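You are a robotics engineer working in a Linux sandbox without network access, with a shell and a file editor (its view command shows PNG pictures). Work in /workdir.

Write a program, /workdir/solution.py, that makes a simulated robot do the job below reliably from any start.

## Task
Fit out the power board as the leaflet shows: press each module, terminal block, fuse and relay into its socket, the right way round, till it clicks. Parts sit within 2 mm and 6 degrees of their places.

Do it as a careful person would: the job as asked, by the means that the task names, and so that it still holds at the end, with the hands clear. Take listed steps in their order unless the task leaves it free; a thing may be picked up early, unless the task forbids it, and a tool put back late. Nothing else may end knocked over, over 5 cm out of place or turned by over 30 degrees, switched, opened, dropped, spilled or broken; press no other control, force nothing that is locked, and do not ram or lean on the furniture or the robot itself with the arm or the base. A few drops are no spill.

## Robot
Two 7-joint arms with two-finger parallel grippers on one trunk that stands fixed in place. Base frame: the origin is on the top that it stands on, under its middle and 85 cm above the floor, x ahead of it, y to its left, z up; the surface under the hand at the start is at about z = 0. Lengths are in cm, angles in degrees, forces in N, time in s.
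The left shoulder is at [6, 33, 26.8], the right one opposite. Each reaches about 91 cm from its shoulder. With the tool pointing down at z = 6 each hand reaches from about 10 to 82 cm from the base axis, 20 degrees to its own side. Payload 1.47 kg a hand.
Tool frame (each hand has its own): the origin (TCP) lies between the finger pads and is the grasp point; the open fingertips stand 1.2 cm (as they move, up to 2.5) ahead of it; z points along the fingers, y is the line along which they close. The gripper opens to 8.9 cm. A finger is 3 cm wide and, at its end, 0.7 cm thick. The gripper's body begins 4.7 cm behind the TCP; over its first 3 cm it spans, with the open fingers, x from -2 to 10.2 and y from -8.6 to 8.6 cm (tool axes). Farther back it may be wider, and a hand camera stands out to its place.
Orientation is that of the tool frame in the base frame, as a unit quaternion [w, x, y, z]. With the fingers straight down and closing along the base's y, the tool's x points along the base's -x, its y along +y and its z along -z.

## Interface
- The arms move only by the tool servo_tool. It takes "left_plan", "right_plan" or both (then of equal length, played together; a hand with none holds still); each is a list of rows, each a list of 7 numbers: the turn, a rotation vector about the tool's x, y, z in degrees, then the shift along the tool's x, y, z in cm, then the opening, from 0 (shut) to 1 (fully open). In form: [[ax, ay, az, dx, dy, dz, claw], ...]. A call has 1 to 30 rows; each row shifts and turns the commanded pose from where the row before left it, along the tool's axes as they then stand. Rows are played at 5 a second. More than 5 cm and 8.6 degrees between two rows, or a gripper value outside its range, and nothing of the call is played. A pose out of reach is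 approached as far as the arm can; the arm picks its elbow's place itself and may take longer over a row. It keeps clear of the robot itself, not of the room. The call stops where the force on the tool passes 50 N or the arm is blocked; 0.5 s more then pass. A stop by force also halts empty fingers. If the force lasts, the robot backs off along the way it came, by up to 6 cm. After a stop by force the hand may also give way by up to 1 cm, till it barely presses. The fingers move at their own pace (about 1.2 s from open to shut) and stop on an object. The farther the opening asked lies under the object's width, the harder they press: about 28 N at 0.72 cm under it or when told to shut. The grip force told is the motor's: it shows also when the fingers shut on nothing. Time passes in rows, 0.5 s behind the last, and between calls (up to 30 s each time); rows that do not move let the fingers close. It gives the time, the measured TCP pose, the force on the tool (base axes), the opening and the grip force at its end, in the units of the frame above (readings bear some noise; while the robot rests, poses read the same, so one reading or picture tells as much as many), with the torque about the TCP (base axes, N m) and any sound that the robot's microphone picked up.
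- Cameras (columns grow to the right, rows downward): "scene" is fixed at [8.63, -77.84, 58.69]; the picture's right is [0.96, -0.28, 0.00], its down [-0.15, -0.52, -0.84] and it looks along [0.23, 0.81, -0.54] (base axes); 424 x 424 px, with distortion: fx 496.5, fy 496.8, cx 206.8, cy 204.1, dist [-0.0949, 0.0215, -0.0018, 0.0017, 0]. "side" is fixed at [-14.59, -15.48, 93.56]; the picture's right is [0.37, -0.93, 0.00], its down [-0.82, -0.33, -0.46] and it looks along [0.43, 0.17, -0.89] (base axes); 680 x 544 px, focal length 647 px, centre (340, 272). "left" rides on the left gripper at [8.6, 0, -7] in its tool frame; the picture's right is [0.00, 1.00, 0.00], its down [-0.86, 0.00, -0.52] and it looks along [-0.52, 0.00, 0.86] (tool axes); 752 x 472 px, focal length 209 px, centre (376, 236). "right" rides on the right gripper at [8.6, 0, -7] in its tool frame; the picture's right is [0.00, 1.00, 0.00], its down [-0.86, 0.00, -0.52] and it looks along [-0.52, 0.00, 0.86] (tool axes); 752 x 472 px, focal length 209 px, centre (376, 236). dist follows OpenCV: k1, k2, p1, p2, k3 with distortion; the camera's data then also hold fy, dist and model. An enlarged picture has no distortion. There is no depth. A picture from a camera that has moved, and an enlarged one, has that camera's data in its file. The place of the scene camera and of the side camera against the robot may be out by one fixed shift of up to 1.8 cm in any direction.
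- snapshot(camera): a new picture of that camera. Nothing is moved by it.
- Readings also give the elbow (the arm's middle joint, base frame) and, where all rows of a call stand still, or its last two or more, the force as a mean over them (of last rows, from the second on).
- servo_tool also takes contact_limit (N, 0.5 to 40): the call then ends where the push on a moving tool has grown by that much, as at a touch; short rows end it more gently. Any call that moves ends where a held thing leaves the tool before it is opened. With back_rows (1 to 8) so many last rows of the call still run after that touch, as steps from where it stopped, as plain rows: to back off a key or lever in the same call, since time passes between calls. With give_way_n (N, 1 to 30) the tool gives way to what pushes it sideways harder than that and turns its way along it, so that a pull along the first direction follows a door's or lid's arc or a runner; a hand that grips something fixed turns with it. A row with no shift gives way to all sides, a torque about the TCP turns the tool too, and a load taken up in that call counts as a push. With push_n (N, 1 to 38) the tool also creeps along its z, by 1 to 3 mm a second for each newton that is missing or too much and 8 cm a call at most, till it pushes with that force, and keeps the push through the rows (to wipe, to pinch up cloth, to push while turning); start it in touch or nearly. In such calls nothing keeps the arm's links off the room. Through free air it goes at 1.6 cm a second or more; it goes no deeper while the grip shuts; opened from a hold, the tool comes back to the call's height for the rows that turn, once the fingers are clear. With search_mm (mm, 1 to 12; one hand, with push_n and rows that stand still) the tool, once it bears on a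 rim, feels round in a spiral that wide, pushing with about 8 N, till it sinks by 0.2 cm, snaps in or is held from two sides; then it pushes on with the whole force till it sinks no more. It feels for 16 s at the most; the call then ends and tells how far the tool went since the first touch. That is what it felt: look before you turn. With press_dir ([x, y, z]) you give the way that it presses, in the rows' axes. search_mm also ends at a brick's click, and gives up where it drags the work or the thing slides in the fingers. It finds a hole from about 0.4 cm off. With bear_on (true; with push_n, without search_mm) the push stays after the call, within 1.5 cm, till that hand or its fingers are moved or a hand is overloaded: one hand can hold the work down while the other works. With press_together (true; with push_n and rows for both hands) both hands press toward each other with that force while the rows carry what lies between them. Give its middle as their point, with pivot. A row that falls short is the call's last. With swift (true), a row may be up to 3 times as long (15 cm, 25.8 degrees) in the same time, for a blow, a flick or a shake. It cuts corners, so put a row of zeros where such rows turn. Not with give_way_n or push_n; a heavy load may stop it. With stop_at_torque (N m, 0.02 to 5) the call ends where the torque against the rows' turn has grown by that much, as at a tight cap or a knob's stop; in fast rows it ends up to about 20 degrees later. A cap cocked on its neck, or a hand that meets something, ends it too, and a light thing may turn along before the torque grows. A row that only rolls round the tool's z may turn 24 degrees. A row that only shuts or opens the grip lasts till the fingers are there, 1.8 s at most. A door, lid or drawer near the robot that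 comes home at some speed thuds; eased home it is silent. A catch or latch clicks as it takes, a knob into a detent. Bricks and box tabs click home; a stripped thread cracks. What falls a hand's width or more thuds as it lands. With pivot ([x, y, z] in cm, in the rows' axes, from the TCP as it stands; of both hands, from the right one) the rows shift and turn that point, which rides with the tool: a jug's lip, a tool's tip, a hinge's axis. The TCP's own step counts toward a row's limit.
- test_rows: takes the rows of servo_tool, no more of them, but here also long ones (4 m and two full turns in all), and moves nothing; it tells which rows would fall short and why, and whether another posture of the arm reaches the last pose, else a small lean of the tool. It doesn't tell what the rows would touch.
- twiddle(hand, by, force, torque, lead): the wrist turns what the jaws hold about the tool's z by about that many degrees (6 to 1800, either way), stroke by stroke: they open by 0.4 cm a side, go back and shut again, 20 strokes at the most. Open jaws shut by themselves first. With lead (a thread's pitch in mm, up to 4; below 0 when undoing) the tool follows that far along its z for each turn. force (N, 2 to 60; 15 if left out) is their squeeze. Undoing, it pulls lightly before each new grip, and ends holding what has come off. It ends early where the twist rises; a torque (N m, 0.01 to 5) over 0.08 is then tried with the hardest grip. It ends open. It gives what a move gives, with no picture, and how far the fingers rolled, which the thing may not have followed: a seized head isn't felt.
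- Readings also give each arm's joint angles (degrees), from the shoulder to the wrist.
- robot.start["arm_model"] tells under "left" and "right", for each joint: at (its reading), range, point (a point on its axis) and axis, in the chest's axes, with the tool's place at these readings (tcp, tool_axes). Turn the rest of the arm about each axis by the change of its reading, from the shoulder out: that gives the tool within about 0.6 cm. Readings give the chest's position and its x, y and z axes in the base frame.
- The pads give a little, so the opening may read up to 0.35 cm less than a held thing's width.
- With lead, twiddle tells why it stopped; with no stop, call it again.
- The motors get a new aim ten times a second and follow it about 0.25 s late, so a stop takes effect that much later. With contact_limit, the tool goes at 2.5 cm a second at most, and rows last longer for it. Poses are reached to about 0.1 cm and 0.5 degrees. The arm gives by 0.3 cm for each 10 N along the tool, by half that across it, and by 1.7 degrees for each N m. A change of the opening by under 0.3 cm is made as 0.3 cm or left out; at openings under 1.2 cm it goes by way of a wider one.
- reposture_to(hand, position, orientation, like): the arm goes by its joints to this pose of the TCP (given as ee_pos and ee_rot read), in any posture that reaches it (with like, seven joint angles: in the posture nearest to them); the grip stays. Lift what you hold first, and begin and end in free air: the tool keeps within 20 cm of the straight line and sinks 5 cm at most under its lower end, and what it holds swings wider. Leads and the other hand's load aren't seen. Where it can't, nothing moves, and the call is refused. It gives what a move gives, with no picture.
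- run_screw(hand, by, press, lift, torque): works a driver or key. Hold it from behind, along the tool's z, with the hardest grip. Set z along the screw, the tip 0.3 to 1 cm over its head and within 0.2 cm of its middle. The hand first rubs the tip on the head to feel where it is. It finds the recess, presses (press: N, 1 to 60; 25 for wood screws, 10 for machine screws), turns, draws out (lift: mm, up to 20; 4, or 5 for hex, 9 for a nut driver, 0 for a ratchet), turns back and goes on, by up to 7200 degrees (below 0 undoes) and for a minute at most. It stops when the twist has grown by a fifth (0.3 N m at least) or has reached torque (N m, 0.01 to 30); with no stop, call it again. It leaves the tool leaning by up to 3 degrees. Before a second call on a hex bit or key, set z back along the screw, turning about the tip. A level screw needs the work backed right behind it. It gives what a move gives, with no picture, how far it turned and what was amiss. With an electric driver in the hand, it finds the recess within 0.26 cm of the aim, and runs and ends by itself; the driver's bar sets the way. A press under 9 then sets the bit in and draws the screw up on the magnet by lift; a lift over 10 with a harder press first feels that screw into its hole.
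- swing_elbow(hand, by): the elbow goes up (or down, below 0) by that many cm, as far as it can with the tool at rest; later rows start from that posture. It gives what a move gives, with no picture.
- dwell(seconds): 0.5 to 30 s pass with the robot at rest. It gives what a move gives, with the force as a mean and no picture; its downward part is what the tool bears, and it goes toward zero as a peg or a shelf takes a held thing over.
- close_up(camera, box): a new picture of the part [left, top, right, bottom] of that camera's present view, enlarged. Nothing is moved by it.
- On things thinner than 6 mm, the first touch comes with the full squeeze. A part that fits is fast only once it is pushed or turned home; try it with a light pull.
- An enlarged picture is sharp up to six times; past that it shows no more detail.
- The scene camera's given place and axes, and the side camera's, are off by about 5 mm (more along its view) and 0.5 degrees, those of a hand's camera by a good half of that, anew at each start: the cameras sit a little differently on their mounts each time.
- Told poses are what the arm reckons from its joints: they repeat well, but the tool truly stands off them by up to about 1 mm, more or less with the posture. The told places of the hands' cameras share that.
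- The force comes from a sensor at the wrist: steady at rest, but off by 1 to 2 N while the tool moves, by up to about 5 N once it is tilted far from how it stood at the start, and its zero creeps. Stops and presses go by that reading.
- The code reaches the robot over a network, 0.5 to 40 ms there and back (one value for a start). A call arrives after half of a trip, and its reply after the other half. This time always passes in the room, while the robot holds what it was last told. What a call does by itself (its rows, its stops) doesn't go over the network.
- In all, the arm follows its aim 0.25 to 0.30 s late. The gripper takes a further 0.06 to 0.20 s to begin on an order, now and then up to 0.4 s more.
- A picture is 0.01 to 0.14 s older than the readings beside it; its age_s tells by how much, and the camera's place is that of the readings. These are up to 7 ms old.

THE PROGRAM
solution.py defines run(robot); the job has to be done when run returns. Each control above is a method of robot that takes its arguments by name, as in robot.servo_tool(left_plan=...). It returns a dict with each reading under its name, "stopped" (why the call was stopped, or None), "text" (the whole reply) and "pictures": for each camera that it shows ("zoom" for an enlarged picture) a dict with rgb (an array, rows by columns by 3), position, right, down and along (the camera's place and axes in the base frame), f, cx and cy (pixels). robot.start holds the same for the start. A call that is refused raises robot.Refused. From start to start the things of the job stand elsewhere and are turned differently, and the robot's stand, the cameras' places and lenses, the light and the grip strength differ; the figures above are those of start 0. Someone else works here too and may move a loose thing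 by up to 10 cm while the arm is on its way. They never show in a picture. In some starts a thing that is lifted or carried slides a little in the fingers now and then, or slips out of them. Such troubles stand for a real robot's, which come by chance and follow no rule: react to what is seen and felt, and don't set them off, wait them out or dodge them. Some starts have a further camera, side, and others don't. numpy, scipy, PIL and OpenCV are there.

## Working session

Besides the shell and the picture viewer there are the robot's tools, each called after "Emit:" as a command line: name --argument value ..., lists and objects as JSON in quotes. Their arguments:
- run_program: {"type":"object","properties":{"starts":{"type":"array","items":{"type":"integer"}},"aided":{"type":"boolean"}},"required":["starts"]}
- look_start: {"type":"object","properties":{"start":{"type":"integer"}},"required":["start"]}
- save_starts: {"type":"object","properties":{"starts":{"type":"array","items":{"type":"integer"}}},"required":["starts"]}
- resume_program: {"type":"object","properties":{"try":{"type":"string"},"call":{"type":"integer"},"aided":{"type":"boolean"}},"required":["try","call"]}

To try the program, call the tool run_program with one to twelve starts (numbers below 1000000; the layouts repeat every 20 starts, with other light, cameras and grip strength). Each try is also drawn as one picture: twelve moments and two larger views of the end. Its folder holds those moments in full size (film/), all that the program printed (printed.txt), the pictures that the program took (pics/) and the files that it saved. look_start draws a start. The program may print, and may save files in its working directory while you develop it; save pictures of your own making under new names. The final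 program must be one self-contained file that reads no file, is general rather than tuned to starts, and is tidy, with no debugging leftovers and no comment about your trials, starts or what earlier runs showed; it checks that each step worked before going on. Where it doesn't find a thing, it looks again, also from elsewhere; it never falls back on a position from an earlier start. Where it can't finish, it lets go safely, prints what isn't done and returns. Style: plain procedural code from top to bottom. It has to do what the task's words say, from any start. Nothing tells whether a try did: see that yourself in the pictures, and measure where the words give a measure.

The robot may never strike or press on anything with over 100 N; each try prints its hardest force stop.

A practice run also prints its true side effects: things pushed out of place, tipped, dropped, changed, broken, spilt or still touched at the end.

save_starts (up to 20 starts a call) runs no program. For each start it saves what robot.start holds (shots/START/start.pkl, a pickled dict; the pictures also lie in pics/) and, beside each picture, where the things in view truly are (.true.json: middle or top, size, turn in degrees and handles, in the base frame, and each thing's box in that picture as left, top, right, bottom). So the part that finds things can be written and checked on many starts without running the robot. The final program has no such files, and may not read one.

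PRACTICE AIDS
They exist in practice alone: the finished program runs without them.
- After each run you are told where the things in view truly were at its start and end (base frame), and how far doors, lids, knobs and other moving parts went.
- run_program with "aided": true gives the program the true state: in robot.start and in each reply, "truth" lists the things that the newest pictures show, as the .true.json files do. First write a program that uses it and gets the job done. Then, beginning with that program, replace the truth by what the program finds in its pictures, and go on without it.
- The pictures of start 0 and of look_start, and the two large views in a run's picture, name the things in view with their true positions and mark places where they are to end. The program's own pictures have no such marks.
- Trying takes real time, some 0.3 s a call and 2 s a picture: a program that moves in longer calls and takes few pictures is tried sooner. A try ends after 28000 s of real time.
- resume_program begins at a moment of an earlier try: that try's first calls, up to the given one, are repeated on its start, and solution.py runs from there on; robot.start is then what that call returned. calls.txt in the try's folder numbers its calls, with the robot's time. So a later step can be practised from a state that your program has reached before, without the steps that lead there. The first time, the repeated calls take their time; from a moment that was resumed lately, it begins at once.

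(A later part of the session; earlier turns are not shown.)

```bash
cd /workdir && cat src/c_fit.py src/d_arm.py src/e_space.py
```

```text
# ---------------------------------------------------------------- fitting a model's edges to pictures

def project(view, points):
    """Pixel positions and depths of points given in the base frame."""
    q = (points - view.eye[:3, 3]) @ view.eye[:3, :3]
    depth = np.maximum(q[..., 2], 1e-3)
    return view.centre + view.f * q[..., :2] / depth[..., None], depth


def rays(view, pixels):
    flat = (np.asarray(pixels, float) - view.centre) / view.f
    return np.concatenate([flat, np.ones(flat.shape[:-1] + (1,))], -1) @ view.eye[:3, :3].T


def sample(image, pixels):
    grid = np.asarray(pixels, np.float32)
    return cv2.remap(image, grid[..., 0], grid[..., 1], cv2.INTER_LINEAR, borderMode=cv2.BORDER_REPLICATE)


def first_hit(model, origins, directions):
    """For each ray the first box that it meets (-1 for none) and how far along the ray that is."""
    slope = (1 / np.where(abs(directions) < 1e-9, 1e-9, directions)).astype(np.float32)
    origins = np.broadcast_to(origins, directions.shape).astype(np.float32)
    near, far = np.float32(0), np.float32(1e9)
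    for axis in range(3):
        a = (model.low[:, axis].astype(np.float32) - origins[:, axis, None]) * slope[:, axis, None]
        b = (model.high[:, axis].astype(np.float32) - origins[:, axis, None]) * slope[:, axis, None]
        near, far = np.maximum(near, np.minimum(a, b)), np.minimum(far, np.maximum(a, b))
    near = np.where(near <= far, near, np.inf)
    reach = near.min(1)
    return np.where(np.isfinite(reach), near.argmin(1), -1), reach


def hidden(view, points):
    """Which points lie outside the picture, or behind something known to stand in its way."""
    pixels, depth = project(view, points)
    height, width = view.image.shape[:2]
    out = (depth < 1) | (pixels < 3).any(-1) | (pixels[..., 0] > width - 4) | (pixels[..., 1] > height - 4)
    for model, T in view.blockers:
        eye = carry(inverse(T), view.eye[:3, 3])
        out |= first_hit(model, eye, carry(inverse(T), points) - eye)[1] < 0.998
    return out


def silhouette(model, eye):
    """The points on the model's edges where, seen from eye, one paint borders on another."""
    edge = model.edge
    sight = eye - edge.point
    index = np.nonzero(((sight * edge.face1).sum(1) > 0) != ((sight * edge.face2).sum(1) > 0))[0]
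    point, corner, box = edge.point[index], edge.face1[index] + edge.face2[index], edge.box[index]
    along = np.cross(edge.face1[index], edge.face2[index])
    outward = unit(np.cross(along, sight[index]))
    outward *= np.sign((outward * corner).sum(1))[:, None]
    inside, _ = first_hit(model, eye, point - 0.008 * outward - eye)
    outside, _ = first_hit(model, eye, point + 0.02 * outward - eye)
    inner, outer = model.paint[box], np.where(outside < 0, PAINT_INDEX["bench"], model.paint[outside])
    keep = (inside == box) & EDGE_COLOUR[inner, outer].any(1)
    point = point + model.bevel[box, None] * (outward - corner)
    return point[keep], along[keep], outward[keep], inner[keep], outer[keep]


def outline(model, T, view):
    """The model's edge points in a view, and the change of colour to expect across each."""
    found = silhouette(model, carry(inverse(T), view.eye[:3, 3]))
    shown = ~hidden(view, carry(T, found[0]))
    point, along, outward, inner, outer = (values[shown] for values in found)
    pixel = project(view, carry(T, point))[0]
    normal = unit(project(view, carry(T, point + 0.01 * along))[0] - pixel)[:, ::-1] * [1, -1]
    normal *= np.sign((normal * (project(view, carry(T, point + 0.01 * outward))[0] - pixel)).sum(1))[:, None]
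    either_way = ((inner == PAINT_INDEX["metal"]) | view.shadowless) & (outer == PAINT_INDEX["bench"])
    return Record(point=point, pixel=pixel, normal=normal, change=EDGE_COLOUR[inner, outer], either_way=either_way)


def edge_profiles(view, line, reach):
    """How strongly the picture shows the expected change at each whole step across the edge points."""
    steps = np.arange(-reach - 1, reach + 2)
    across = line.pixel[:, None] + steps[None, :, None] * line.normal[:, None]
    along = (line.normal[:, ::-1] * [1, -1])[:, None] * 1.5
    colours = sum(sample(view.image, across + k * along) for k in (-1, 0, 1)) / 3
    level = colours.mean(2)
    level = 0.5 * level.mean(1, keepdims=True) + 0.25 * (level[:, :-2] + level[:, 2:]) + 12
    change = (colours[:, :-2] - colours[:, 2:]) / level[..., None]
    profile = (change * line.change[:, None]).sum(2)
    return np.where(line.either_way[:, None], np.maximum(profile, 0.9 * abs(change.mean(2))), profile)


def nearest_peaks(profile, expected, window):
    """The offset and strength of the best edge near the expected offset in each profile."""
    reach = profile.shape[1] // 2
    steps = np.arange(1 - reach, reach)
    middle = profile[:, 1:-1]
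    peak = (middle >= profile[:, :-2]) & (middle > profile[:, 2:]) & (middle > 0)
    merit = np.sqrt(np.where(peak, middle, 0)) * np.exp(-0.5 * ((steps - expected[:, None]) / window) ** 2)
    rows, best = np.arange(len(profile)), merit.argmax(1)
    a, b, c = profile[rows, best], profile[rows, best + 1], profile[rows, best + 2]
    offset = steps[best] + np.clip(0.5 * (a - c) / np.minimum(a - 2 * b + c, -1e-6), -0.5, 0.5)
    return offset, np.where(merit[rows, best] > 1e-4, np.clip(b / 0.16 - 0.2, 0, 1), 0)


def fit_edges(terms, start, spread, windows=(0.12, 0.06, 0.03, 0.015), prior=None):
    """Finds the numbers x that lay model edges on picture edges.

    Each term is (model, view, placing), where placing(x) is the model's pose as that view has it. spread says
    how far each number may stray from prior. Returns x and the share of the edges that the pictures confirm.
    """
    x, spread = np.array(start, float), np.asarray(spread, float)
    prior = x.copy() if prior is None else prior
    support = 0.0
    for window in windows:
        found = []
        for model, view, placing in terms:
            T = placing(x)
            line = outline(model, T, view)
            if len(line.point) < 4:
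                continue
            scale = view.f / project(view, T[None, :3, 3])[1][0]
            width = max(window * scale, 0.9)
            slopes = np.zeros((len(line.point), len(x)))
            for k in np.nonzero(spread)[0]:
                moved = placing(x + 1e-3 * (np.arange(len(x)) == k))
                if abs(moved - T).max() > 0:
                    slopes[:, k] = ((project(view, carry(moved, line.point))[0] - line.pixel) * line.normal).sum(1) / 1e-3
            found.append((edge_profiles(view, line, int(2.5 * width) + 2), slopes, width, max(0.025 * scale, 1.2)))
        if not found:
            return x, 0.0
        step = np.zeros(len(x))
        for narrowing in (1.0, 0.8, 0.6, 0.5):
            normal_matrix = np.diag(1 / np.maximum(spread, 1e-6) ** 2)
            pull, agreement = normal_matrix @ (prior - x), []
            for profile, slopes, width, tolerance in found:
                offset, strength = nearest_peaks(profile, slopes @ step, width * narrowing)
                miss = offset - slopes @ step
                weight = 0.5 * strength / (1 + (miss / (width * narrowing)) ** 2) ** 2 / width
                normal_matrix += slopes.T @ (slopes * weight[:, None])
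                pull += slopes.T @ (weight * offset)
                agreement.append(strength * np.exp(-0.5 * (miss / tolerance) ** 2))
            step = np.linalg.solve(normal_matrix, pull)
        x += step
        support = np.concatenate(agreement).mean()
    return x, support


def nudged(T, x, frame):
    """T shifted by x[:3] along the axes of frame and turned by x[3:] about them."""
    return frame @ shift(*x[:3]) @ turn(*x[3:]) @ inverse(frame) @ T


def fit_pose(model, T, views, spread, windows=(0.12, 0.08, 0.05, 0.03, 0.015), frame=None, prior=None):
    frame = shift(*T[:3, 3]) if frame is None else frame
    x, support = fit_edges([(model, view, lambda x: nudged(T, x, frame)) for view in views], np.zeros(6), spread, windows, prior)
    return nudged(T, x, frame), support


# ---------------------------------------------------------------- the arms' geometry

DOWN = turn(y=180)
UPPER_ARM, FOREARM, WRIST_TO_TOOL = np.array([5.25, 0, 29.3]), np.array([-7.75, 0, 34.25]), np.array([-7.6, 0, 24.67])
JOINT_LOW = np.array([-175, -116, -175, -3, -175, -95, -175.0])
JOINT_HIGH = np.array([175, 118, 175, 181, 175, 178, 175.0])


def about_y(angles):
    c, s, o = np.cos(np.radians(angles)), np.sin(np.radians(angles)), np.zeros(np.shape(angles))
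    return np.stack([c, o, s, o, o + 1, o, -s, o, c], -1).reshape(np.shape(angles) + (3, 3))


def about_z(angles):
    c, s, o = np.cos(np.radians(angles)), np.sin(np.radians(angles)), np.zeros(np.shape(angles))
    return np.stack([c, -s, o, s, c, o, o, o, o + 1], -1).reshape(np.shape(angles) + (3, 3))


def arctan(y, x):
    return np.degrees(np.arctan2(y, x))


def link_frames(arm, postures):
    """Axes and origins of the seven links for each posture; the last pair is the tool's."""
    q = np.atleast_2d(postures) * arm.signs
    axes = [about_z(q[:, 0])]
    for k in range(1, 7):
        axes.append(axes[-1] @ (about_y if k % 2 else about_z)(q[:, k]))
    axes[6] = axes[6] * [-1, -1, 1]
    shoulder = np.broadcast_to(arm.shoulder, (len(q), 3))
    elbow = shoulder + axes[2] @ UPPER_ARM
    wrist = elbow + axes[3] @ FOREARM
    return axes, [shoulder, shoulder, elbow, elbow, wrist, wrist, wrist + axes[5] @ WRIST_TO_TOOL]


def tool_at(arm, posture):
    axes, origins = link_frames(arm, posture)
    return pose(axes[6][0], origins[6][0])


def true_tool(arm, told, joints, zero):
    """Where the tool stands if each joint is off its reading by zero."""
    return tool_at(arm, joints + zero) @ inverse(tool_at(arm, joints)) @ told


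def postures_for(arm, T, last_joint=np.arange(-172, 173, 4.0)):
    """All postures that put the tool at T, solved in closed form for each setting of the last joint."""
    hand_axes = (T[:3, :3] * [-1, -1, 1]) @ about_z(-last_joint)
    wrist = T[:3, 3] - arm.shoulder - hand_axes @ WRIST_TO_TOOL
    upper, fore = np.linalg.norm(UPPER_ARM), np.linalg.norm(FOREARM)
    bend = ((wrist ** 2).sum(1) - upper ** 2 - fore ** 2) / (2 * upper * fore)
    elbow = np.degrees(np.arccos(np.clip(bend, -1, 1))) + arctan(*UPPER_ARM[::2]) - arctan(*FOREARM[::2])
    lean = arctan(*(UPPER_ARM + about_y(elbow) @ FOREARM).T[::2])
    line, hinge = unit(wrist), hand_axes[:, :, 1]
    along = (line * hinge).sum(1)
    swivel = -along / (np.tan(np.radians(elbow - lean)) * np.sqrt(1 - along ** 2) + 1e-9)
    across = unit(hinge - along[:, None] * line)
    possible = (abs(bend) < 0.97) & (abs(swivel) < 1)
    found = []
    for way in (1, -1):
        side = swivel[:, None] * across + way * np.sqrt(np.maximum(1 - swivel ** 2, 0))[:, None] * np.cross(line, across)
        A = np.stack([side, np.cross(line, side), line], -1) @ about_y(-lean)
        B = (A @ about_y(elbow)).transpose(0, 2, 1) @ hand_axes
        for sign in (1, -1):
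            found.append(np.stack([arctan(sign * A[:, 1, 2], sign * A[:, 0, 2]), sign * arctan(np.hypot(A[:, 0, 2], A[:, 1, 2]), A[:, 2, 2]),
                                   arctan(sign * A[:, 2, 1], -sign * A[:, 2, 0]), elbow, arctan(-B[:, 0, 1], B[:, 1, 1]),
                                   arctan(-B[:, 2, 0], B[:, 2, 2]), last_joint], 1)[possible])
    found = np.concatenate(found) * arm.signs
    return found[((found > JOINT_LOW + 4) & (found < JOINT_HIGH - 4)).all(1)]


# ---------------------------------------------------------------- what must not be bumped

TABLE, MAT_TOP, FOAM_TOP = -2.08, -1.18, -0.18
WIDEST = 8.89
LOOSE_PARTS_HEIGHT = 4.8


def solids_of(blocks, T=np.eye(4)):
    """Rounded boxes, one in a row: axes, middle, half sizes of the core, and the radius around the core."""
    return placed(T, np.array([[*np.eye(3).ravel(), *np.add(b.high, b.low) / 2,
                                *np.maximum(np.subtract(b.high, b.low) / 2 - b.bevel, 0), b.bevel] for b in blocks]))


def placed(T, solids):
    axes = T[:3, :3] @ solids[:, :9].reshape(-1, 3, 3)
    return np.c_[axes.reshape(-1, 9), carry(T, solids[:, 9:12]), solids[:, 12:]]


def balls_of(blocks, spacing):
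    """Balls (x, y, z, radius) spread over the surfaces of rounded boxes."""
    balls = []
    for row in solids_of(blocks):
        counts = np.ceil(2 * row[12:15] / spacing).astype(int) + 1
        grid = np.array(list(itertools.product(*(np.linspace(-1, 1, n) for n in counts))))
        grid = grid[abs(grid).max(1) == 1]
        balls.append(np.c_[row[9:12] + grid * row[12:15], np.full(len(grid), row[15])])
    return np.concatenate(balls)


def moved(T, balls):
    return np.c_[carry(T, balls[:, :3]), balls[:, 3]]


def gaps(balls, solids, within=4.0):
    """How far each ball is from the nearest solid, as long as that is less than within."""
    def distances(points, some):
        axes = some[:, :9].reshape(-1, 3, 3)
        local = (points @ axes.transpose(1, 0, 2).reshape(3, -1)).reshape(len(points), -1, 3)
        out = abs(local - np.einsum("nj,njk->nk", some[:, 9:12], axes)) - some[:, 12:15]
        x, y, z = np.maximum(out, 0).transpose(2, 0, 1)
        return np.sqrt(x * x + y * y + z * z) + np.minimum(np.maximum(np.maximum(out[..., 0], out[..., 1]), out[..., 2]), 0) - some[:, 15]

    flat = balls.reshape(-1, 4)
    middle = (flat[:, :3].min(0) + flat[:, :3].max(0)) / 2
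    spread = (np.linalg.norm(flat[:, :3] - middle, axis=1) + flat[:, 3]).max()
    near = solids[distances(middle[None], solids)[0] < spread + within]
    if not len(near):
        return np.full(balls.shape[:-1], within)
    return np.minimum(distances(flat[:, :3], near).min(1) - flat[:, 3], within).reshape(balls.shape[:-1])


def fingertip(opening):
    """How far the fingertips stand ahead of the tool's origin."""
    return np.sqrt(5.5 ** 2 - (opening / 2 - 0.9) ** 2) - 2.97


def finger_blocks(opening):
    tip, blocks = fingertip(opening), []
    for side in (1, -1):
        inner = side * opening / 2
        blocks += [block(1.6, (inner, inner + side * 0.72), (tip - 4.3, tip), "black"),
                   block(0.9, (inner + side * 0.5, inner + side * 1.4), (tip - 4.3, tip - 0.65), "black")]
    return blocks


def palm_blocks(opening):
    tip = fingertip(opening)
    blocks = [block(2.7, 5.2, (-8, -4.4), "white", 1.0), block(3.6, 5.3, (-15, -7), "white", 1.5), block((-5.3, -3), 1.8, (-15, -8.3), "black")]
    for side in (1, -1):
        inner = side * opening / 2
        blocks += [block(1.55, (inner, inner + side * 2.2), (tip - 7.2, tip - 3.7), "black", 0.4),
                   block(1.2, (inner + side, inner + side * 4.9), (-8, tip - 5.3), "black", 0.6)]
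    return blocks


CAMERA_BLOCKS = [block((6.3, 10.2), 2.3, (-10.7, -6.7), "black", 0.5), block((3, 7.5), 1.0, (-13.5, -9), "black", 1.0)]
LINK_BALLS = np.array([  # link, place in its frame, radius
    (0, 0, 0, -22, 5), (0, 0, 0, -16, 5), (0, 0, 0, -10, 5), (0, 0, 0, -5, 5.5), (0, 0, 0, 0, 6), (1, 0, 6.5, 0, 6), (1, 0, 5, 8, 5.5),
    (1, 0, 1, 15, 5), (2, -4, 0, -9, 5), (2, 0, 3, 0, 5.5), (3, 0, -4, 0, 5.5), (3, -4, -3, 6, 5), (3, -7.75, 0, 12, 4.5),
    (3, -7.75, 0, 19, 4.5), (4, 0, -3, -9, 4.5), (4, 0, -6, -4, 4.3), (4, 0, -6, 0, 4.3), (5, 0, 1.5, 0, 4.3), (5, -4, 0, 0, 4.5),
    (5, -7.6, 0, 1, 4.5), (5, -7.6, 0, 6, 4.3), (6, 0, 2, -11.5, 4), (6, 0, -2, -11.5, 4), (6, 0, 2.7, -6.5, 3), (6, 0, -2.7, -6.5, 3),
    (6, 8.3, 0, -8.7, 3), (6, -4, 0, -11, 2.5), (6, 0, 0, -0.5, 2.8)])
LINKS = LINK_BALLS[:, 0].astype(int)
MAY_MEET = (LINKS[:, None] - LINKS[None, :] >= 3) & ((LINKS[None, :] < 2) | (LINKS[:, None] == 6))


@functools.lru_cache(maxsize=None)
def hand_shape(opening):
    fingers, rest = finger_blocks(opening), palm_blocks(opening) + CAMERA_BLOCKS
    return Record(solids=solids_of(fingers + rest), body=balls_of(rest, 1.6), coarse=balls_of(fingers + rest, 4.4), tips=balls_of(fingers, 0.55),
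                  model=build_model(fingers + palm_blocks(opening), 99))


def arm_balls(arm, postures):
    axes, origins = link_frames(arm, postures)
    centres = np.stack([origins[int(row[0])] + axes[int(row[0])] @ row[1:4] for row in LINK_BALLS], 1)
    return np.concatenate([centres, np.broadcast_to(LINK_BALLS[:, 4:], centres.shape[:2] + (1,))], -1)


def arm_solids(arm, posture, opening):
    """An arm as an obstacle for the other one, with the berth that the robot itself wants between them."""
    balls = arm_balls(arm, posture)[0][LINKS < 6]
    links = np.c_[np.tile(np.eye(3).ravel(), (len(balls), 1)), balls[:, :3], np.zeros((len(balls), 3)), balls[:, 3] + 2]
    return np.concatenate([links, placed(tool_at(arm, posture), hand_shape(round(opening, 1)).solids)])


def arm_gaps(arm, postures, solids):
    """For each posture how far the arm stays from the solids and from itself."""
    balls = arm_balls(arm, postures)
    a, b = np.nonzero(MAY_MEET)
    own = np.linalg.norm(balls[:, a, :3] - balls[:, b, :3], axis=-1) - balls[:, a, 3] - balls[:, b, 3]
    return np.minimum(gaps(balls[:, (LINKS > 0) & (LINKS < 6)], solids).min(1), own.min(1))


def stand_solids(arms):
    """The post between the arms, and the flanges under them."""
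    blocks = [block(4.7, 4.7, (-5, 14.7), None, 4.7), block((-10, 8), 3.2, (10, 13.5), None)]
    post = solids_of([block(2.4, 2.4, (-3, 80), None, 2.4)], shift(z=12) @ turn(y=-12))
    flanges = [solids_of([block(6.1, 2.6, (0, 1.2), None)], shift(*arm.shoulder[:2]) @ turn(z=angle))
               for arm in arms for angle in range(0, 180, 45)]
    columns = [solids_of([block(4.7, 4.7, (-5, 19), None, 4.7)], shift(*arm.shoulder[:2])) for arm in arms]
    return np.concatenate([solids_of(blocks), post] + flanges + columns)


def bench_solids(board):
    """The table and all that is set up around the board: mat, fuse foam, brackets, leaflet, bench tools, drawers and shelf."""
    blocks = [block(150, 150, (TABLE - 9, TABLE), None), block(9.1, 25, (TABLE - 9, MAT_TOP), None),
              block(about(-4.8, 0.8), about(17.8, 6.3), (TABLE, FOAM_TOP), None), block(6.0, 9.3, (TABLE, 0), None),
              block((-5.0, -3.6), (-7.4, -5.0), (0, 1.2), None),
              block((-7, 4.5), (36, 42), (TABLE, 2.2), None), block((-1.4, 3.6), (36.4, 42), (0, 4.1), None),
              block((-7, 4.5), (42, 51), (TABLE, 5), None), block((-15, 50), (51, 100), (TABLE, 12), None),
              block((29, 70), 150, (TABLE, 120), None), block((19, 70), (35, 150), (TABLE, 120), None)]
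    blocks += [block((x * 4.8, x * 6.5), (y * 8.1, y * 9.8), (TABLE, 0.4), None) for x in (1, -1) for y in (1, -1)]
    blocks += [b for b in board_blocks() if b.high[2] - b.low[2] > 0.5]
    leaflet = solids_of([block((0, 15), (-21.5, 23.5), (0, 30.2), None)], board @ shift(10.3, 0, TABLE) @ turn(y=26))
    return np.concatenate([solids_of(blocks, board), leaflet])
```

```bash
cd /workdir && cat src/f_move.py src/g_board.py
```

```text
# ---------------------------------------------------------------- moving

NOMINAL_MOUNT = shift(8.6, 0, -7.03) @ turn(y=-31.165) @ turn(z=90)
REST = np.array([10, -42, -42, 129, -27, 87, 0.0])
TRAVEL_GAP = 1.5


class Setback(Exception):
    """A step did not work out; the part is looked for and tried again."""


def set_up(robot):
    """The record of all that is known about the robot and the bench."""
    cell = Record(robot=robot, now=robot.start, arms=[], board=None, parts=parts_list(), loose=[], failed=[], random=np.random.default_rng(0),
                  bench=solids_of([block(150, 150, (-9, 15), None), block((36, 150), 150, (-9, 22), None)]))
    for name, side in (("right", -1), ("left", 1)):
        model = robot.start["arm_model"][name]
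        arm = Record(name=name, side=side, shoulder=np.add(model["point"][1], robot.start["chest position"]),
                     signs=np.array([round(model["axis"][0][2]), 1] * 4)[:7], opening=WIDEST, asked=WIDEST, load=None,
                     mount=NOMINAL_MOUNT, zero=np.zeros(7), white=np.ones(3))
        arm.aim, arm.at_rest = reckoned(cell, arm), arm_solids(arm, REST, WIDEST)
        arm.eye_bias = told_tool(robot.start["pictures"][name])[:3, 3] - arm.aim[:3, 3]
        cell.arms.append(arm)
    cell.arms[0].other, cell.arms[1].other = cell.arms[::-1]
    cell.stand = stand_solids(cell.arms)
    return cell


def reading(cell, arm, name):
    return np.array(cell.now[f"{arm.name}_{name}"], float)


def reckoned(cell, arm):
    """The tool's pose as the arm reckons it."""
    w, x, y, z = reading(cell, arm, "ee_rot")
    return pose(Rotation.from_quat([x, y, z, w]).as_matrix(), reading(cell, arm, "ee_pos"))


def tool(cell, arm):
    return true_tool(arm, reckoned(cell, arm), reading(cell, arm, "joint angles"), arm.zero)


def aim(cell, arm):
    """Where the tool was last sent."""
    return tool(cell, arm) @ inverse(reckoned(cell, arm)) @ arm.aim


def told_tool(picture):
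    """The tool's pose that goes with the place told for a hand camera."""
    axes = Rotation.from_matrix(np.array([picture["right"], picture["down"], picture["along"]]).T).as_matrix()
    return pose(axes, picture["position"]) @ inverse(NOMINAL_MOUNT)


def glide(cell, arm, goal, step=4.0, **options):
    """Takes the tool straight to goal. Returns why it stopped short, or None."""
    start, goal = arm.aim, reckoned(cell, arm) @ inverse(tool(cell, arm)) @ goal
    way, twist = goal[:3, 3] - start[:3, 3], turn_vector(start[:3, :3].T @ goal[:3, :3])
    count = int(np.clip(np.ceil(max(np.linalg.norm(way) / step, np.linalg.norm(twist) / 8)), 1, 30))
    rows = [[*twist / count, *way / count @ (start @ turn(*twist * k / count))[:3, :3], arm.asked / WIDEST] for k in range(count)]
    cell.now = cell.robot.servo_tool(**{arm.name + "_plan": np.array(rows).tolist()}, **options)
    stopped = cell.now["stopped"] or ("out of reach" if "out of reach" in cell.now["text"] else None)
    arm.aim = reckoned(cell, arm) if stopped else goal
    if stopped and "on the row's line" in stopped:
        share = np.clip((arm.aim[:3, 3] - start[:3, 3]) @ way / (way @ way + 1e-9), 0, 1)
        arm.aim = shift(*way * share) @ start @ turn(*twist * share)
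    if apart(arm.aim, reckoned(cell, arm))[0] > 0.3 and np.linalg.norm(reading(cell, arm, "wrist_force")) < 3:
        arm.aim = reckoned(cell, arm)
    return stopped


def move(cell, arm, goal, step=4.0, **options):
    stopped = glide(cell, arm, goal, step, **options)
    if stopped:
        raise Setback(f"the {arm.name} hand did not get where it was sent: {stopped}")


def set_fingers(cell, arm, opening):
    """Opens or shuts the fingers and returns the width at which they came to rest."""
    arm.asked = float(np.clip(opening, 0, WIDEST))
    cell.now = cell.robot.servo_tool(**{arm.name + "_plan": [[0, 0, 0, 0, 0, 0, arm.asked / WIDEST]]})
    arm.opening = max(float(reading(cell, arm, "opening")), 0.0)
    return arm.opening


def settle(cell, seconds=0.5):
    cell.now = cell.robot.dwell(seconds=seconds)


def surroundings(cell, arm, with_other=True):
    """The solids that a travelling arm has to stay clear of."""
    solids = [cell.bench, cell.stand, solids_of([block(150, 150, (-9, LOOSE_PARTS_HEIGHT), None)])]
    if with_other:
        solids.append(arm_solids(arm.other, reading(cell, arm.other, "joint angles"), arm.other.opening))
        solids.append(solids_of([block(r, r, r, None, r) for r in load_balls(arm.other)[:, 3]],
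                                tool(cell, arm.other) @ shift(*load_balls(arm.other)[0, :3])))
    return np.concatenate(solids)


def load_balls(arm):
    """A ball around what the hand holds, in the tool's frame."""
    if arm.load is None:
        return np.zeros((1, 4))
    return np.array([[*carry(arm.load.in_hand, arm.load.kind.middle), arm.load.kind.radius]])


def travel_balls(arm):
    return np.concatenate([hand_shape(round(arm.opening, 1)).coarse, load_balls(arm)])


def awkwardness(arm, postures):
    """Counts against an elbow that is low or folded, a wrist turned over and joints near their ends."""
    elbow_height = link_frames(arm, postures)[1][2][:, 2] - arm.shoulder[2]
    spare = np.minimum(postures - JOINT_LOW, JOINT_HIGH - postures)
    return (0.25 * np.maximum(0, 24 - elbow_height) + 0.15 * np.maximum(0, 22 - spare).sum(1)
            + 0.04 * np.maximum(0, abs(postures[:, [0, 2, 4]]) - 85).sum(1)
            + np.maximum(0, postures[:, 3] - 138) * np.where(postures[:, 5] < 20, 0.5, 0.2))


def effort(arm, postures, near):
    change = abs(postures - near) * [1, 1, 1, 1, 1, 1, 0.5]
    return awkwardness(arm, postures) + 0.012 * change.sum(1) + 0.015 * change.max(1, initial=0)


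def free_postures(arm, T, solids, near):
    """The postures for T that keep the arm clear, the best first, and what each costs when coming from near."""
    postures = postures_for(arm, T)
    if len(postures):
        clearance = arm_gaps(arm, postures, solids)
        postures, clearance = postures[clearance > TRAVEL_GAP], clearance[clearance > TRAVEL_GAP]
    if not len(postures):
        return np.zeros((0, 7)), np.zeros(0)
    cost = effort(arm, postures, near) + 0.6 * (4 - clearance)
    return postures[cost.argsort()], np.sort(cost)


def way_gap(arm, start, end, solids, ceiling=np.inf):
    """The least clearance while the joints go straight from start to end; none if the tool rises over the ceiling."""
    postures = np.linspace(start, end, int(abs(end - start).sum() / 12) + 3)
    axes, origins = link_frames(arm, postures)
    if origins[6][:, 2].max() > ceiling:
        return -1.0
    balls = travel_balls(arm)
    centres = origins[6][:, None] + balls[:, :3] @ axes[6].transpose(0, 2, 1)
    swept = np.concatenate([centres, np.broadcast_to(balls[:, 3:], centres.shape[:2] + (1,))], -1)
    return min(gaps(swept, solids).min(), arm_gaps(arm, postures, solids).min())


def find_route(cell, arm, start, end, solids):
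    """Postures that lead from start to end through free air, or None. A held part is kept low."""
    needed = min(TRAVEL_GAP, way_gap(arm, start, start, solids), way_gap(arm, end, end, solids)) - 0.3
    first, last = tool_at(arm, start)[:3, 3], tool_at(arm, end)[:3, 3]
    ceiling = max(first[2], last[2]) + (5 if arm.load else 25)
    if way_gap(arm, start, end, solids, ceiling) > needed:
        return [end]
    branches = [[start]], [[end]]
    for attempt in range(400):
        share, scatter = cell.random.uniform(0.1, 0.9), min(3 + attempt / 4, 35)
        via = np.clip(start + share * (end - start) + cell.random.normal(0, scatter, 7), JOINT_LOW + 8, JOINT_HIGH - 8)
        place = first + share * (last - first) + cell.random.normal([0, 0, 2], 2 + scatter / 4)
        on_the_line = postures_for(arm, pose(tool_at(arm, via)[:3, :3], place))
        if attempt % 4 < 3 and len(on_the_line):
            via = on_the_line[abs(on_the_line - via).sum(1).argmin()]
        if way_gap(arm, via, via, solids) < 2.5:
            continue
        links = []
        for grown in branches:
            nearest = grown[:1] + sorted(grown[1:], key=lambda branch: abs(branch[-1] - via).sum())[:2]
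            links.append(next((branch for branch in nearest if way_gap(arm, branch[-1], via, solids, ceiling + attempt / 8) > needed), None))
        if all(links):
            return links[0][1:] + [via] + links[1][::-1]
        for grown, link in zip(branches, links):
            if link:
                grown.append(link + [via])
    return None


def legs(arm, start, end):
    """Postures along the straight way of the joints, so close together that the robot has no cause to choose another."""
    postures = np.linspace(start, end, 13)
    path = link_frames(arm, postures)[1][6]
    strays = np.linalg.norm(path - np.linspace(path[0], path[-1], 13), axis=1).max() > 12
    if strays or path[:, 2].min() < path[[0, -1], 2].min() - 3 or abs(end - start).max() > 150:
        return legs(arm, start, postures[6]) + legs(arm, postures[6], end)
    return [end]


def swing(cell, arm, posture, halvings=4):
    """One leg of a journey. What the robot will not do in one go is done in halves. Returns whether the arm got there."""
    T = tool_at(arm, posture)
    x, y, z, w = Rotation.from_matrix(T[:3, :3]).as_quat().tolist()
    try:
        cell.now = cell.robot.reposture_to(hand=arm.name, position=T[:3, 3].tolist(), orientation=[w, x, y, z], like=posture.tolist())
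    except cell.robot.Refused:
        if not halvings:
            return arm.load is not None and not glide(cell, arm, tool_at(arm, posture + arm.zero))
        halfway = (reading(cell, arm, "joint angles") + posture) / 2
        return swing(cell, arm, halfway, halvings - 1) and swing(cell, arm, posture, halvings - 1)
    arm.aim = reckoned(cell, arm) if cell.now["stopped"] else T
    if cell.now["stopped"]:
        raise Setback(f"the {arm.name} arm was stopped on its way: {cell.now['stopped']}")
    return True


def travel(cell, arm, posture, solids):
    """Takes the arm to a posture through free air. Returns whether it got there."""
    route = find_route(cell, arm, reading(cell, arm, "joint angles"), posture, solids)
    return route is not None and all(swing(cell, arm, leg) for via in route for leg in legs(arm, reading(cell, arm, "joint angles"), via))


def visit(cell, arm, poses, near=None, worst=40.0):
    """Travels to the handiest of the poses, in a posture no more awkward than worst. Returns whether it got there."""
    solids, options, tried = surroundings(cell, arm), [], []
    for T in poses:
        if gaps(moved(T, travel_balls(arm)), solids).min() > 0.3:
            postures, costs = free_postures(arm, T, solids, reading(cell, arm, "joint angles") if near is None else near)
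            options += [(cost, q) for cost, q, awkward in zip(costs, postures, awkwardness(arm, postures)) if awkward < worst]
    for _, posture in sorted(options, key=lambda option: option[0]):
        if len(tried) < 5 and all(abs(posture - earlier).max() > 25 for earlier in tried):
            tried.append(posture)
            if travel(cell, arm, posture - arm.zero, solids):
                return True
    return False


def parked(cell, arm):
    return abs(reading(cell, arm, "joint angles") - REST).max() < 4


def park(cell, arm):
    """Takes a hand out of the way, up and to its own side."""
    if not parked(cell, arm) and not any(travel(cell, arm, REST, surroundings(cell, arm)) for _ in range(3)):
        raise Setback(f"the {arm.name} arm finds no way to its resting place")


# ---------------------------------------------------------------- looking

def look(cell, arm, target, half):
    """A picture by the hand's camera that shows at least half cm to each side of target."""
    wide = cell.robot.start["pictures"][arm.name]
    size = np.array(wide["rgb"].shape[1::-1], float)
    pixel, depth = project(Record(eye=tool(cell, arm) @ arm.mount, f=wide["f"], centre=size / 2), np.asarray(target, float))
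    reach = size / 2 / np.clip(size[1] / 2 * depth / (wide["f"] * half), 1.0, 6.0)
    pixel = np.clip(pixel, reach, size - reach)
    picture = cell.robot.close_up(camera=arm.name, box=[*map(float, pixel - reach), *map(float, pixel + reach)])["pictures"]["zoom"]
    joints = reading(cell, arm, "joint angles")
    T = true_tool(arm, shift(*-arm.eye_bias) @ told_tool(picture), joints, arm.zero)
    return Record(image=cv2.GaussianBlur(picture["rgb"].astype(np.float32), (0, 0), 0.8) / arm.white.astype(np.float32),
                  tool=T, joints=joints, eye=T @ arm.mount, f=picture["f"], centre=np.array([picture["cx"], picture["cy"]]) - 0.5,
                  blockers=[(hand_shape(round(arm.opening, 1)).model, T)], shadowless=False)


def viewing_poses(arm, target, bearing, slant, distance):
    """Tool poses from which the camera sees target past the fingers, looking toward bearing at a slant from the vertical."""
    sight = (turn(z=bearing) @ turn(y=-slant))[:3, :3] @ [0, 0, -1]
    poses = []
    for yaw in range(0, 360, 30):
        upright = turn(z=yaw) @ DOWN
        x, _, z = upright[:3, :3].T @ sight
        axes = (upright @ turn(y=arctan(x, z) - np.clip(arctan(x, z), -26, 6)))[:3, :3]
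        poses.append(pose(axes, target - distance * sight - axes @ arm.mount[:3, 3]))
    return poses


# ---------------------------------------------------------------- finding the board, and how each camera sits on its hand

def chroma(image):
    """Colour without brightness."""
    level = image.mean(-1, keepdims=True)
    return (image - level) / (level + 6)


def top_view(view, height, corner, size, scale):
    """The picture laid onto a level plane (rows along x, columns along y), and where it shows that plane."""
    xs, ys = np.meshgrid(*(corner[k] + np.arange(int(size[k] * scale)) / scale for k in (0, 1)), indexing="ij")
    points = np.stack([xs, ys, np.full(xs.shape, height)], -1)
    coarse = points[::4, ::4]
    unseen = hidden(view, coarse.reshape(-1, 3)).reshape(coarse.shape[:2]).astype(np.uint8)
    unseen = cv2.resize(cv2.dilate(unseen, np.ones((3, 3))), xs.shape[::-1], interpolation=cv2.INTER_NEAREST)
    return sample(view.image, project(view, points)[0]), unseen == 0


def board_in(view):
    """The board's pose in a picture from above and how well the picture confirms it."""
    corner, scale, reach = np.array([-5.0, -60.0]), 3, 42
    image, seen = top_view(view, -TABLE, corner, (75, 120), scale)
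    green = np.where(seen, np.clip(chroma(image) @ [-0.5, 1, -0.5], 0, 0.2) - 0.1, 0).astype(np.float32)
    grid = np.stack([*np.meshgrid(*[np.arange(-reach, reach + 1) / scale] * 2, indexing="ij"), np.full((2 * reach + 1,) * 2, 5.0)], -1)
    box = first_hit(BOARD, grid.reshape(-1, 3), np.broadcast_to([0, 0, -1.0], (grid.size // 3, 3)))[0].reshape(grid.shape[:2])
    rim = (box < 0) & (cv2.dilate((box >= 0).astype(np.uint8), np.ones((11, 11))) > 0)
    pattern = ((box == 0).astype(np.float32) - rim - 0.5 * (box > 0)).astype(np.float32)
    yaws = np.arange(0, 360, 5.0)
    match = np.array([cv2.filter2D(green, -1, cv2.warpAffine(pattern, cv2.getRotationMatrix2D((reach, reach), yaw, 1), pattern.shape),
                                   borderType=cv2.BORDER_CONSTANT) for yaw in yaws])
    fits = []
    for _ in range(3):
        k, row, column = np.unravel_index(match.argmax(), match.shape)
        match[:, max(row - 30, 0):row + 30, max(column - 30, 0):column + 30] = -np.inf
        guess = shift(*corner + np.array([row, column]) / scale, -TABLE) @ turn(z=yaws[k])
        fits += [fit_pose(BOARD, guess @ turn(z=yaw), [view], (1, 1, 0.6, 0.3, 0.3, 4), (0.8, 0.5, 0.3, 0.2, 0.1)) for yaw in (0, 180)]
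    return max(fits, key=lambda fit: fit[1])


def set_white(arm, view):
    """Takes the camera's colour cast from the bright part of a picture of the bench."""
    colours = view.image[::4, ::4].reshape(-1, 3)
    level = colours.mean(1)
    bright = (level > np.percentile(level, 45)) & (colours.max(1) < 245)
    cast = np.median(colours[bright] / level[bright, None], axis=0)
    arm.white = arm.white * cast
    view.image /= cast


def find_board(cell):
    arm = cell.arms[0]
    for hand in cell.arms:
        T = tool(cell, hand)
        if T[2, 3] < hand.shoulder[2] + 3:
            glide(cell, hand, shift(z=hand.shoulder[2] + 3 - T[2, 3]) @ T)
    park(cell, arm.other)
    for x, y in ((28, -6), (28, 8), (26, -20), (34, 0), (20, -8)):
        if visit(cell, arm, [shift(x, y, 28) @ DOWN]):
            settle(cell)
            view = look(cell, arm, (x, y, 0), 24)
            set_white(arm, view)
            board, support = board_in(view)
            if support > 0.42:
                cell.board, cell.bench = board, bench_solids(board)
                return
    raise Setback("the power board is not to be seen")


def board_sightings(cell, arm):
    """Views of the board from several sides and in unlike postures, each with the board's pose as it shows there."""
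    park(cell, arm.other)
    middle, sightings = cell.board[:3, 3], []
    for yaw, sideways, forward, swing in ((0, 0, 0, 0), (0, 0, 32, 0), (0, 28, -18, -40), (90, 0, 30, 40), (90, 0, -25, 0),
                                          (180, 0, -28, 40), (180, 25, 10, -60)):
        axes = turn(z=arm.side * yaw) @ DOWN @ turn(x=arm.side * sideways) @ turn(y=forward)
        poses = [shift(*middle) @ axes @ shift(*-arm.mount[:3, 3] - [-4, 0, distance]) for distance in (22, 25)]
        if visit(cell, arm, poses, reading(cell, arm, "joint angles") + swing * np.array([1, 0, -1, 0, 0, 0, 0]), worst=8):
            settle(cell)
            if not sightings:
                set_white(arm, look(cell, arm, middle, 20))
            view = look(cell, arm, middle, 8)
            board, support = fit_pose(BOARD, cell.board, [view], (1, 1, 1, 2, 2, 2), (0.8, 0.6, 0.5, 0.4, 0.3, 0.2, 0.12, 0.06, 0.03))
            if support > 0.42:
                sightings.append((view, board))
    if len(sightings) < 3:
        raise Setback(f"the {arm.name} camera does not get a clear look at the board")
    return sightings


def calibrate(cell):
    """Learns where the board is, how each camera sits on its hand and how far each joint is off its reading."""
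    sightings = [board_sightings(cell, arm) for arm in cell.arms]
    level = shift(*cell.board[:3, 3]) @ turn(z=arctan(cell.board[1, 0], cell.board[0, 0]))
    corners = np.array(list(itertools.product((-5, 5), (-7, 7), (0,))))

    def unpack(x):
        board = shift(*x[:3]) @ level @ turn(z=x[3])
        return board, [(NOMINAL_MOUNT @ shift(*y[:3]) @ turn(*y[3:6]), y[6:]) for y in x[4:].reshape(2, 13)]

    def misses(x):
        board, settings = unpack(x)
        found = [x / ([2, 2, 2, 4] + ([0.4] * 6 + [0.15] * 7) * 2)]
        for arm, (mount, zero), seen in zip(cell.arms, settings, sightings):
            for view, shown in seen:
                lens = Record(eye=true_tool(arm, view.tool, view.joints, zero) @ mount, f=view.f, centre=view.centre)
                pixels, depth = project(lens, carry(board, corners))
                found.append(((pixels - project(view, carry(shown, corners))[0]) * depth[:, None] / view.f / 0.025).ravel())
        return np.concatenate(found)

    cell.board, settings = unpack(least_squares(misses, np.zeros(30), loss="soft_l1", f_scale=2.0).x)
    cell.bench = bench_solids(cell.board)
    for arm, (mount, zero) in zip(cell.arms, settings):
        arm.mount, arm.zero = mount, zero
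```

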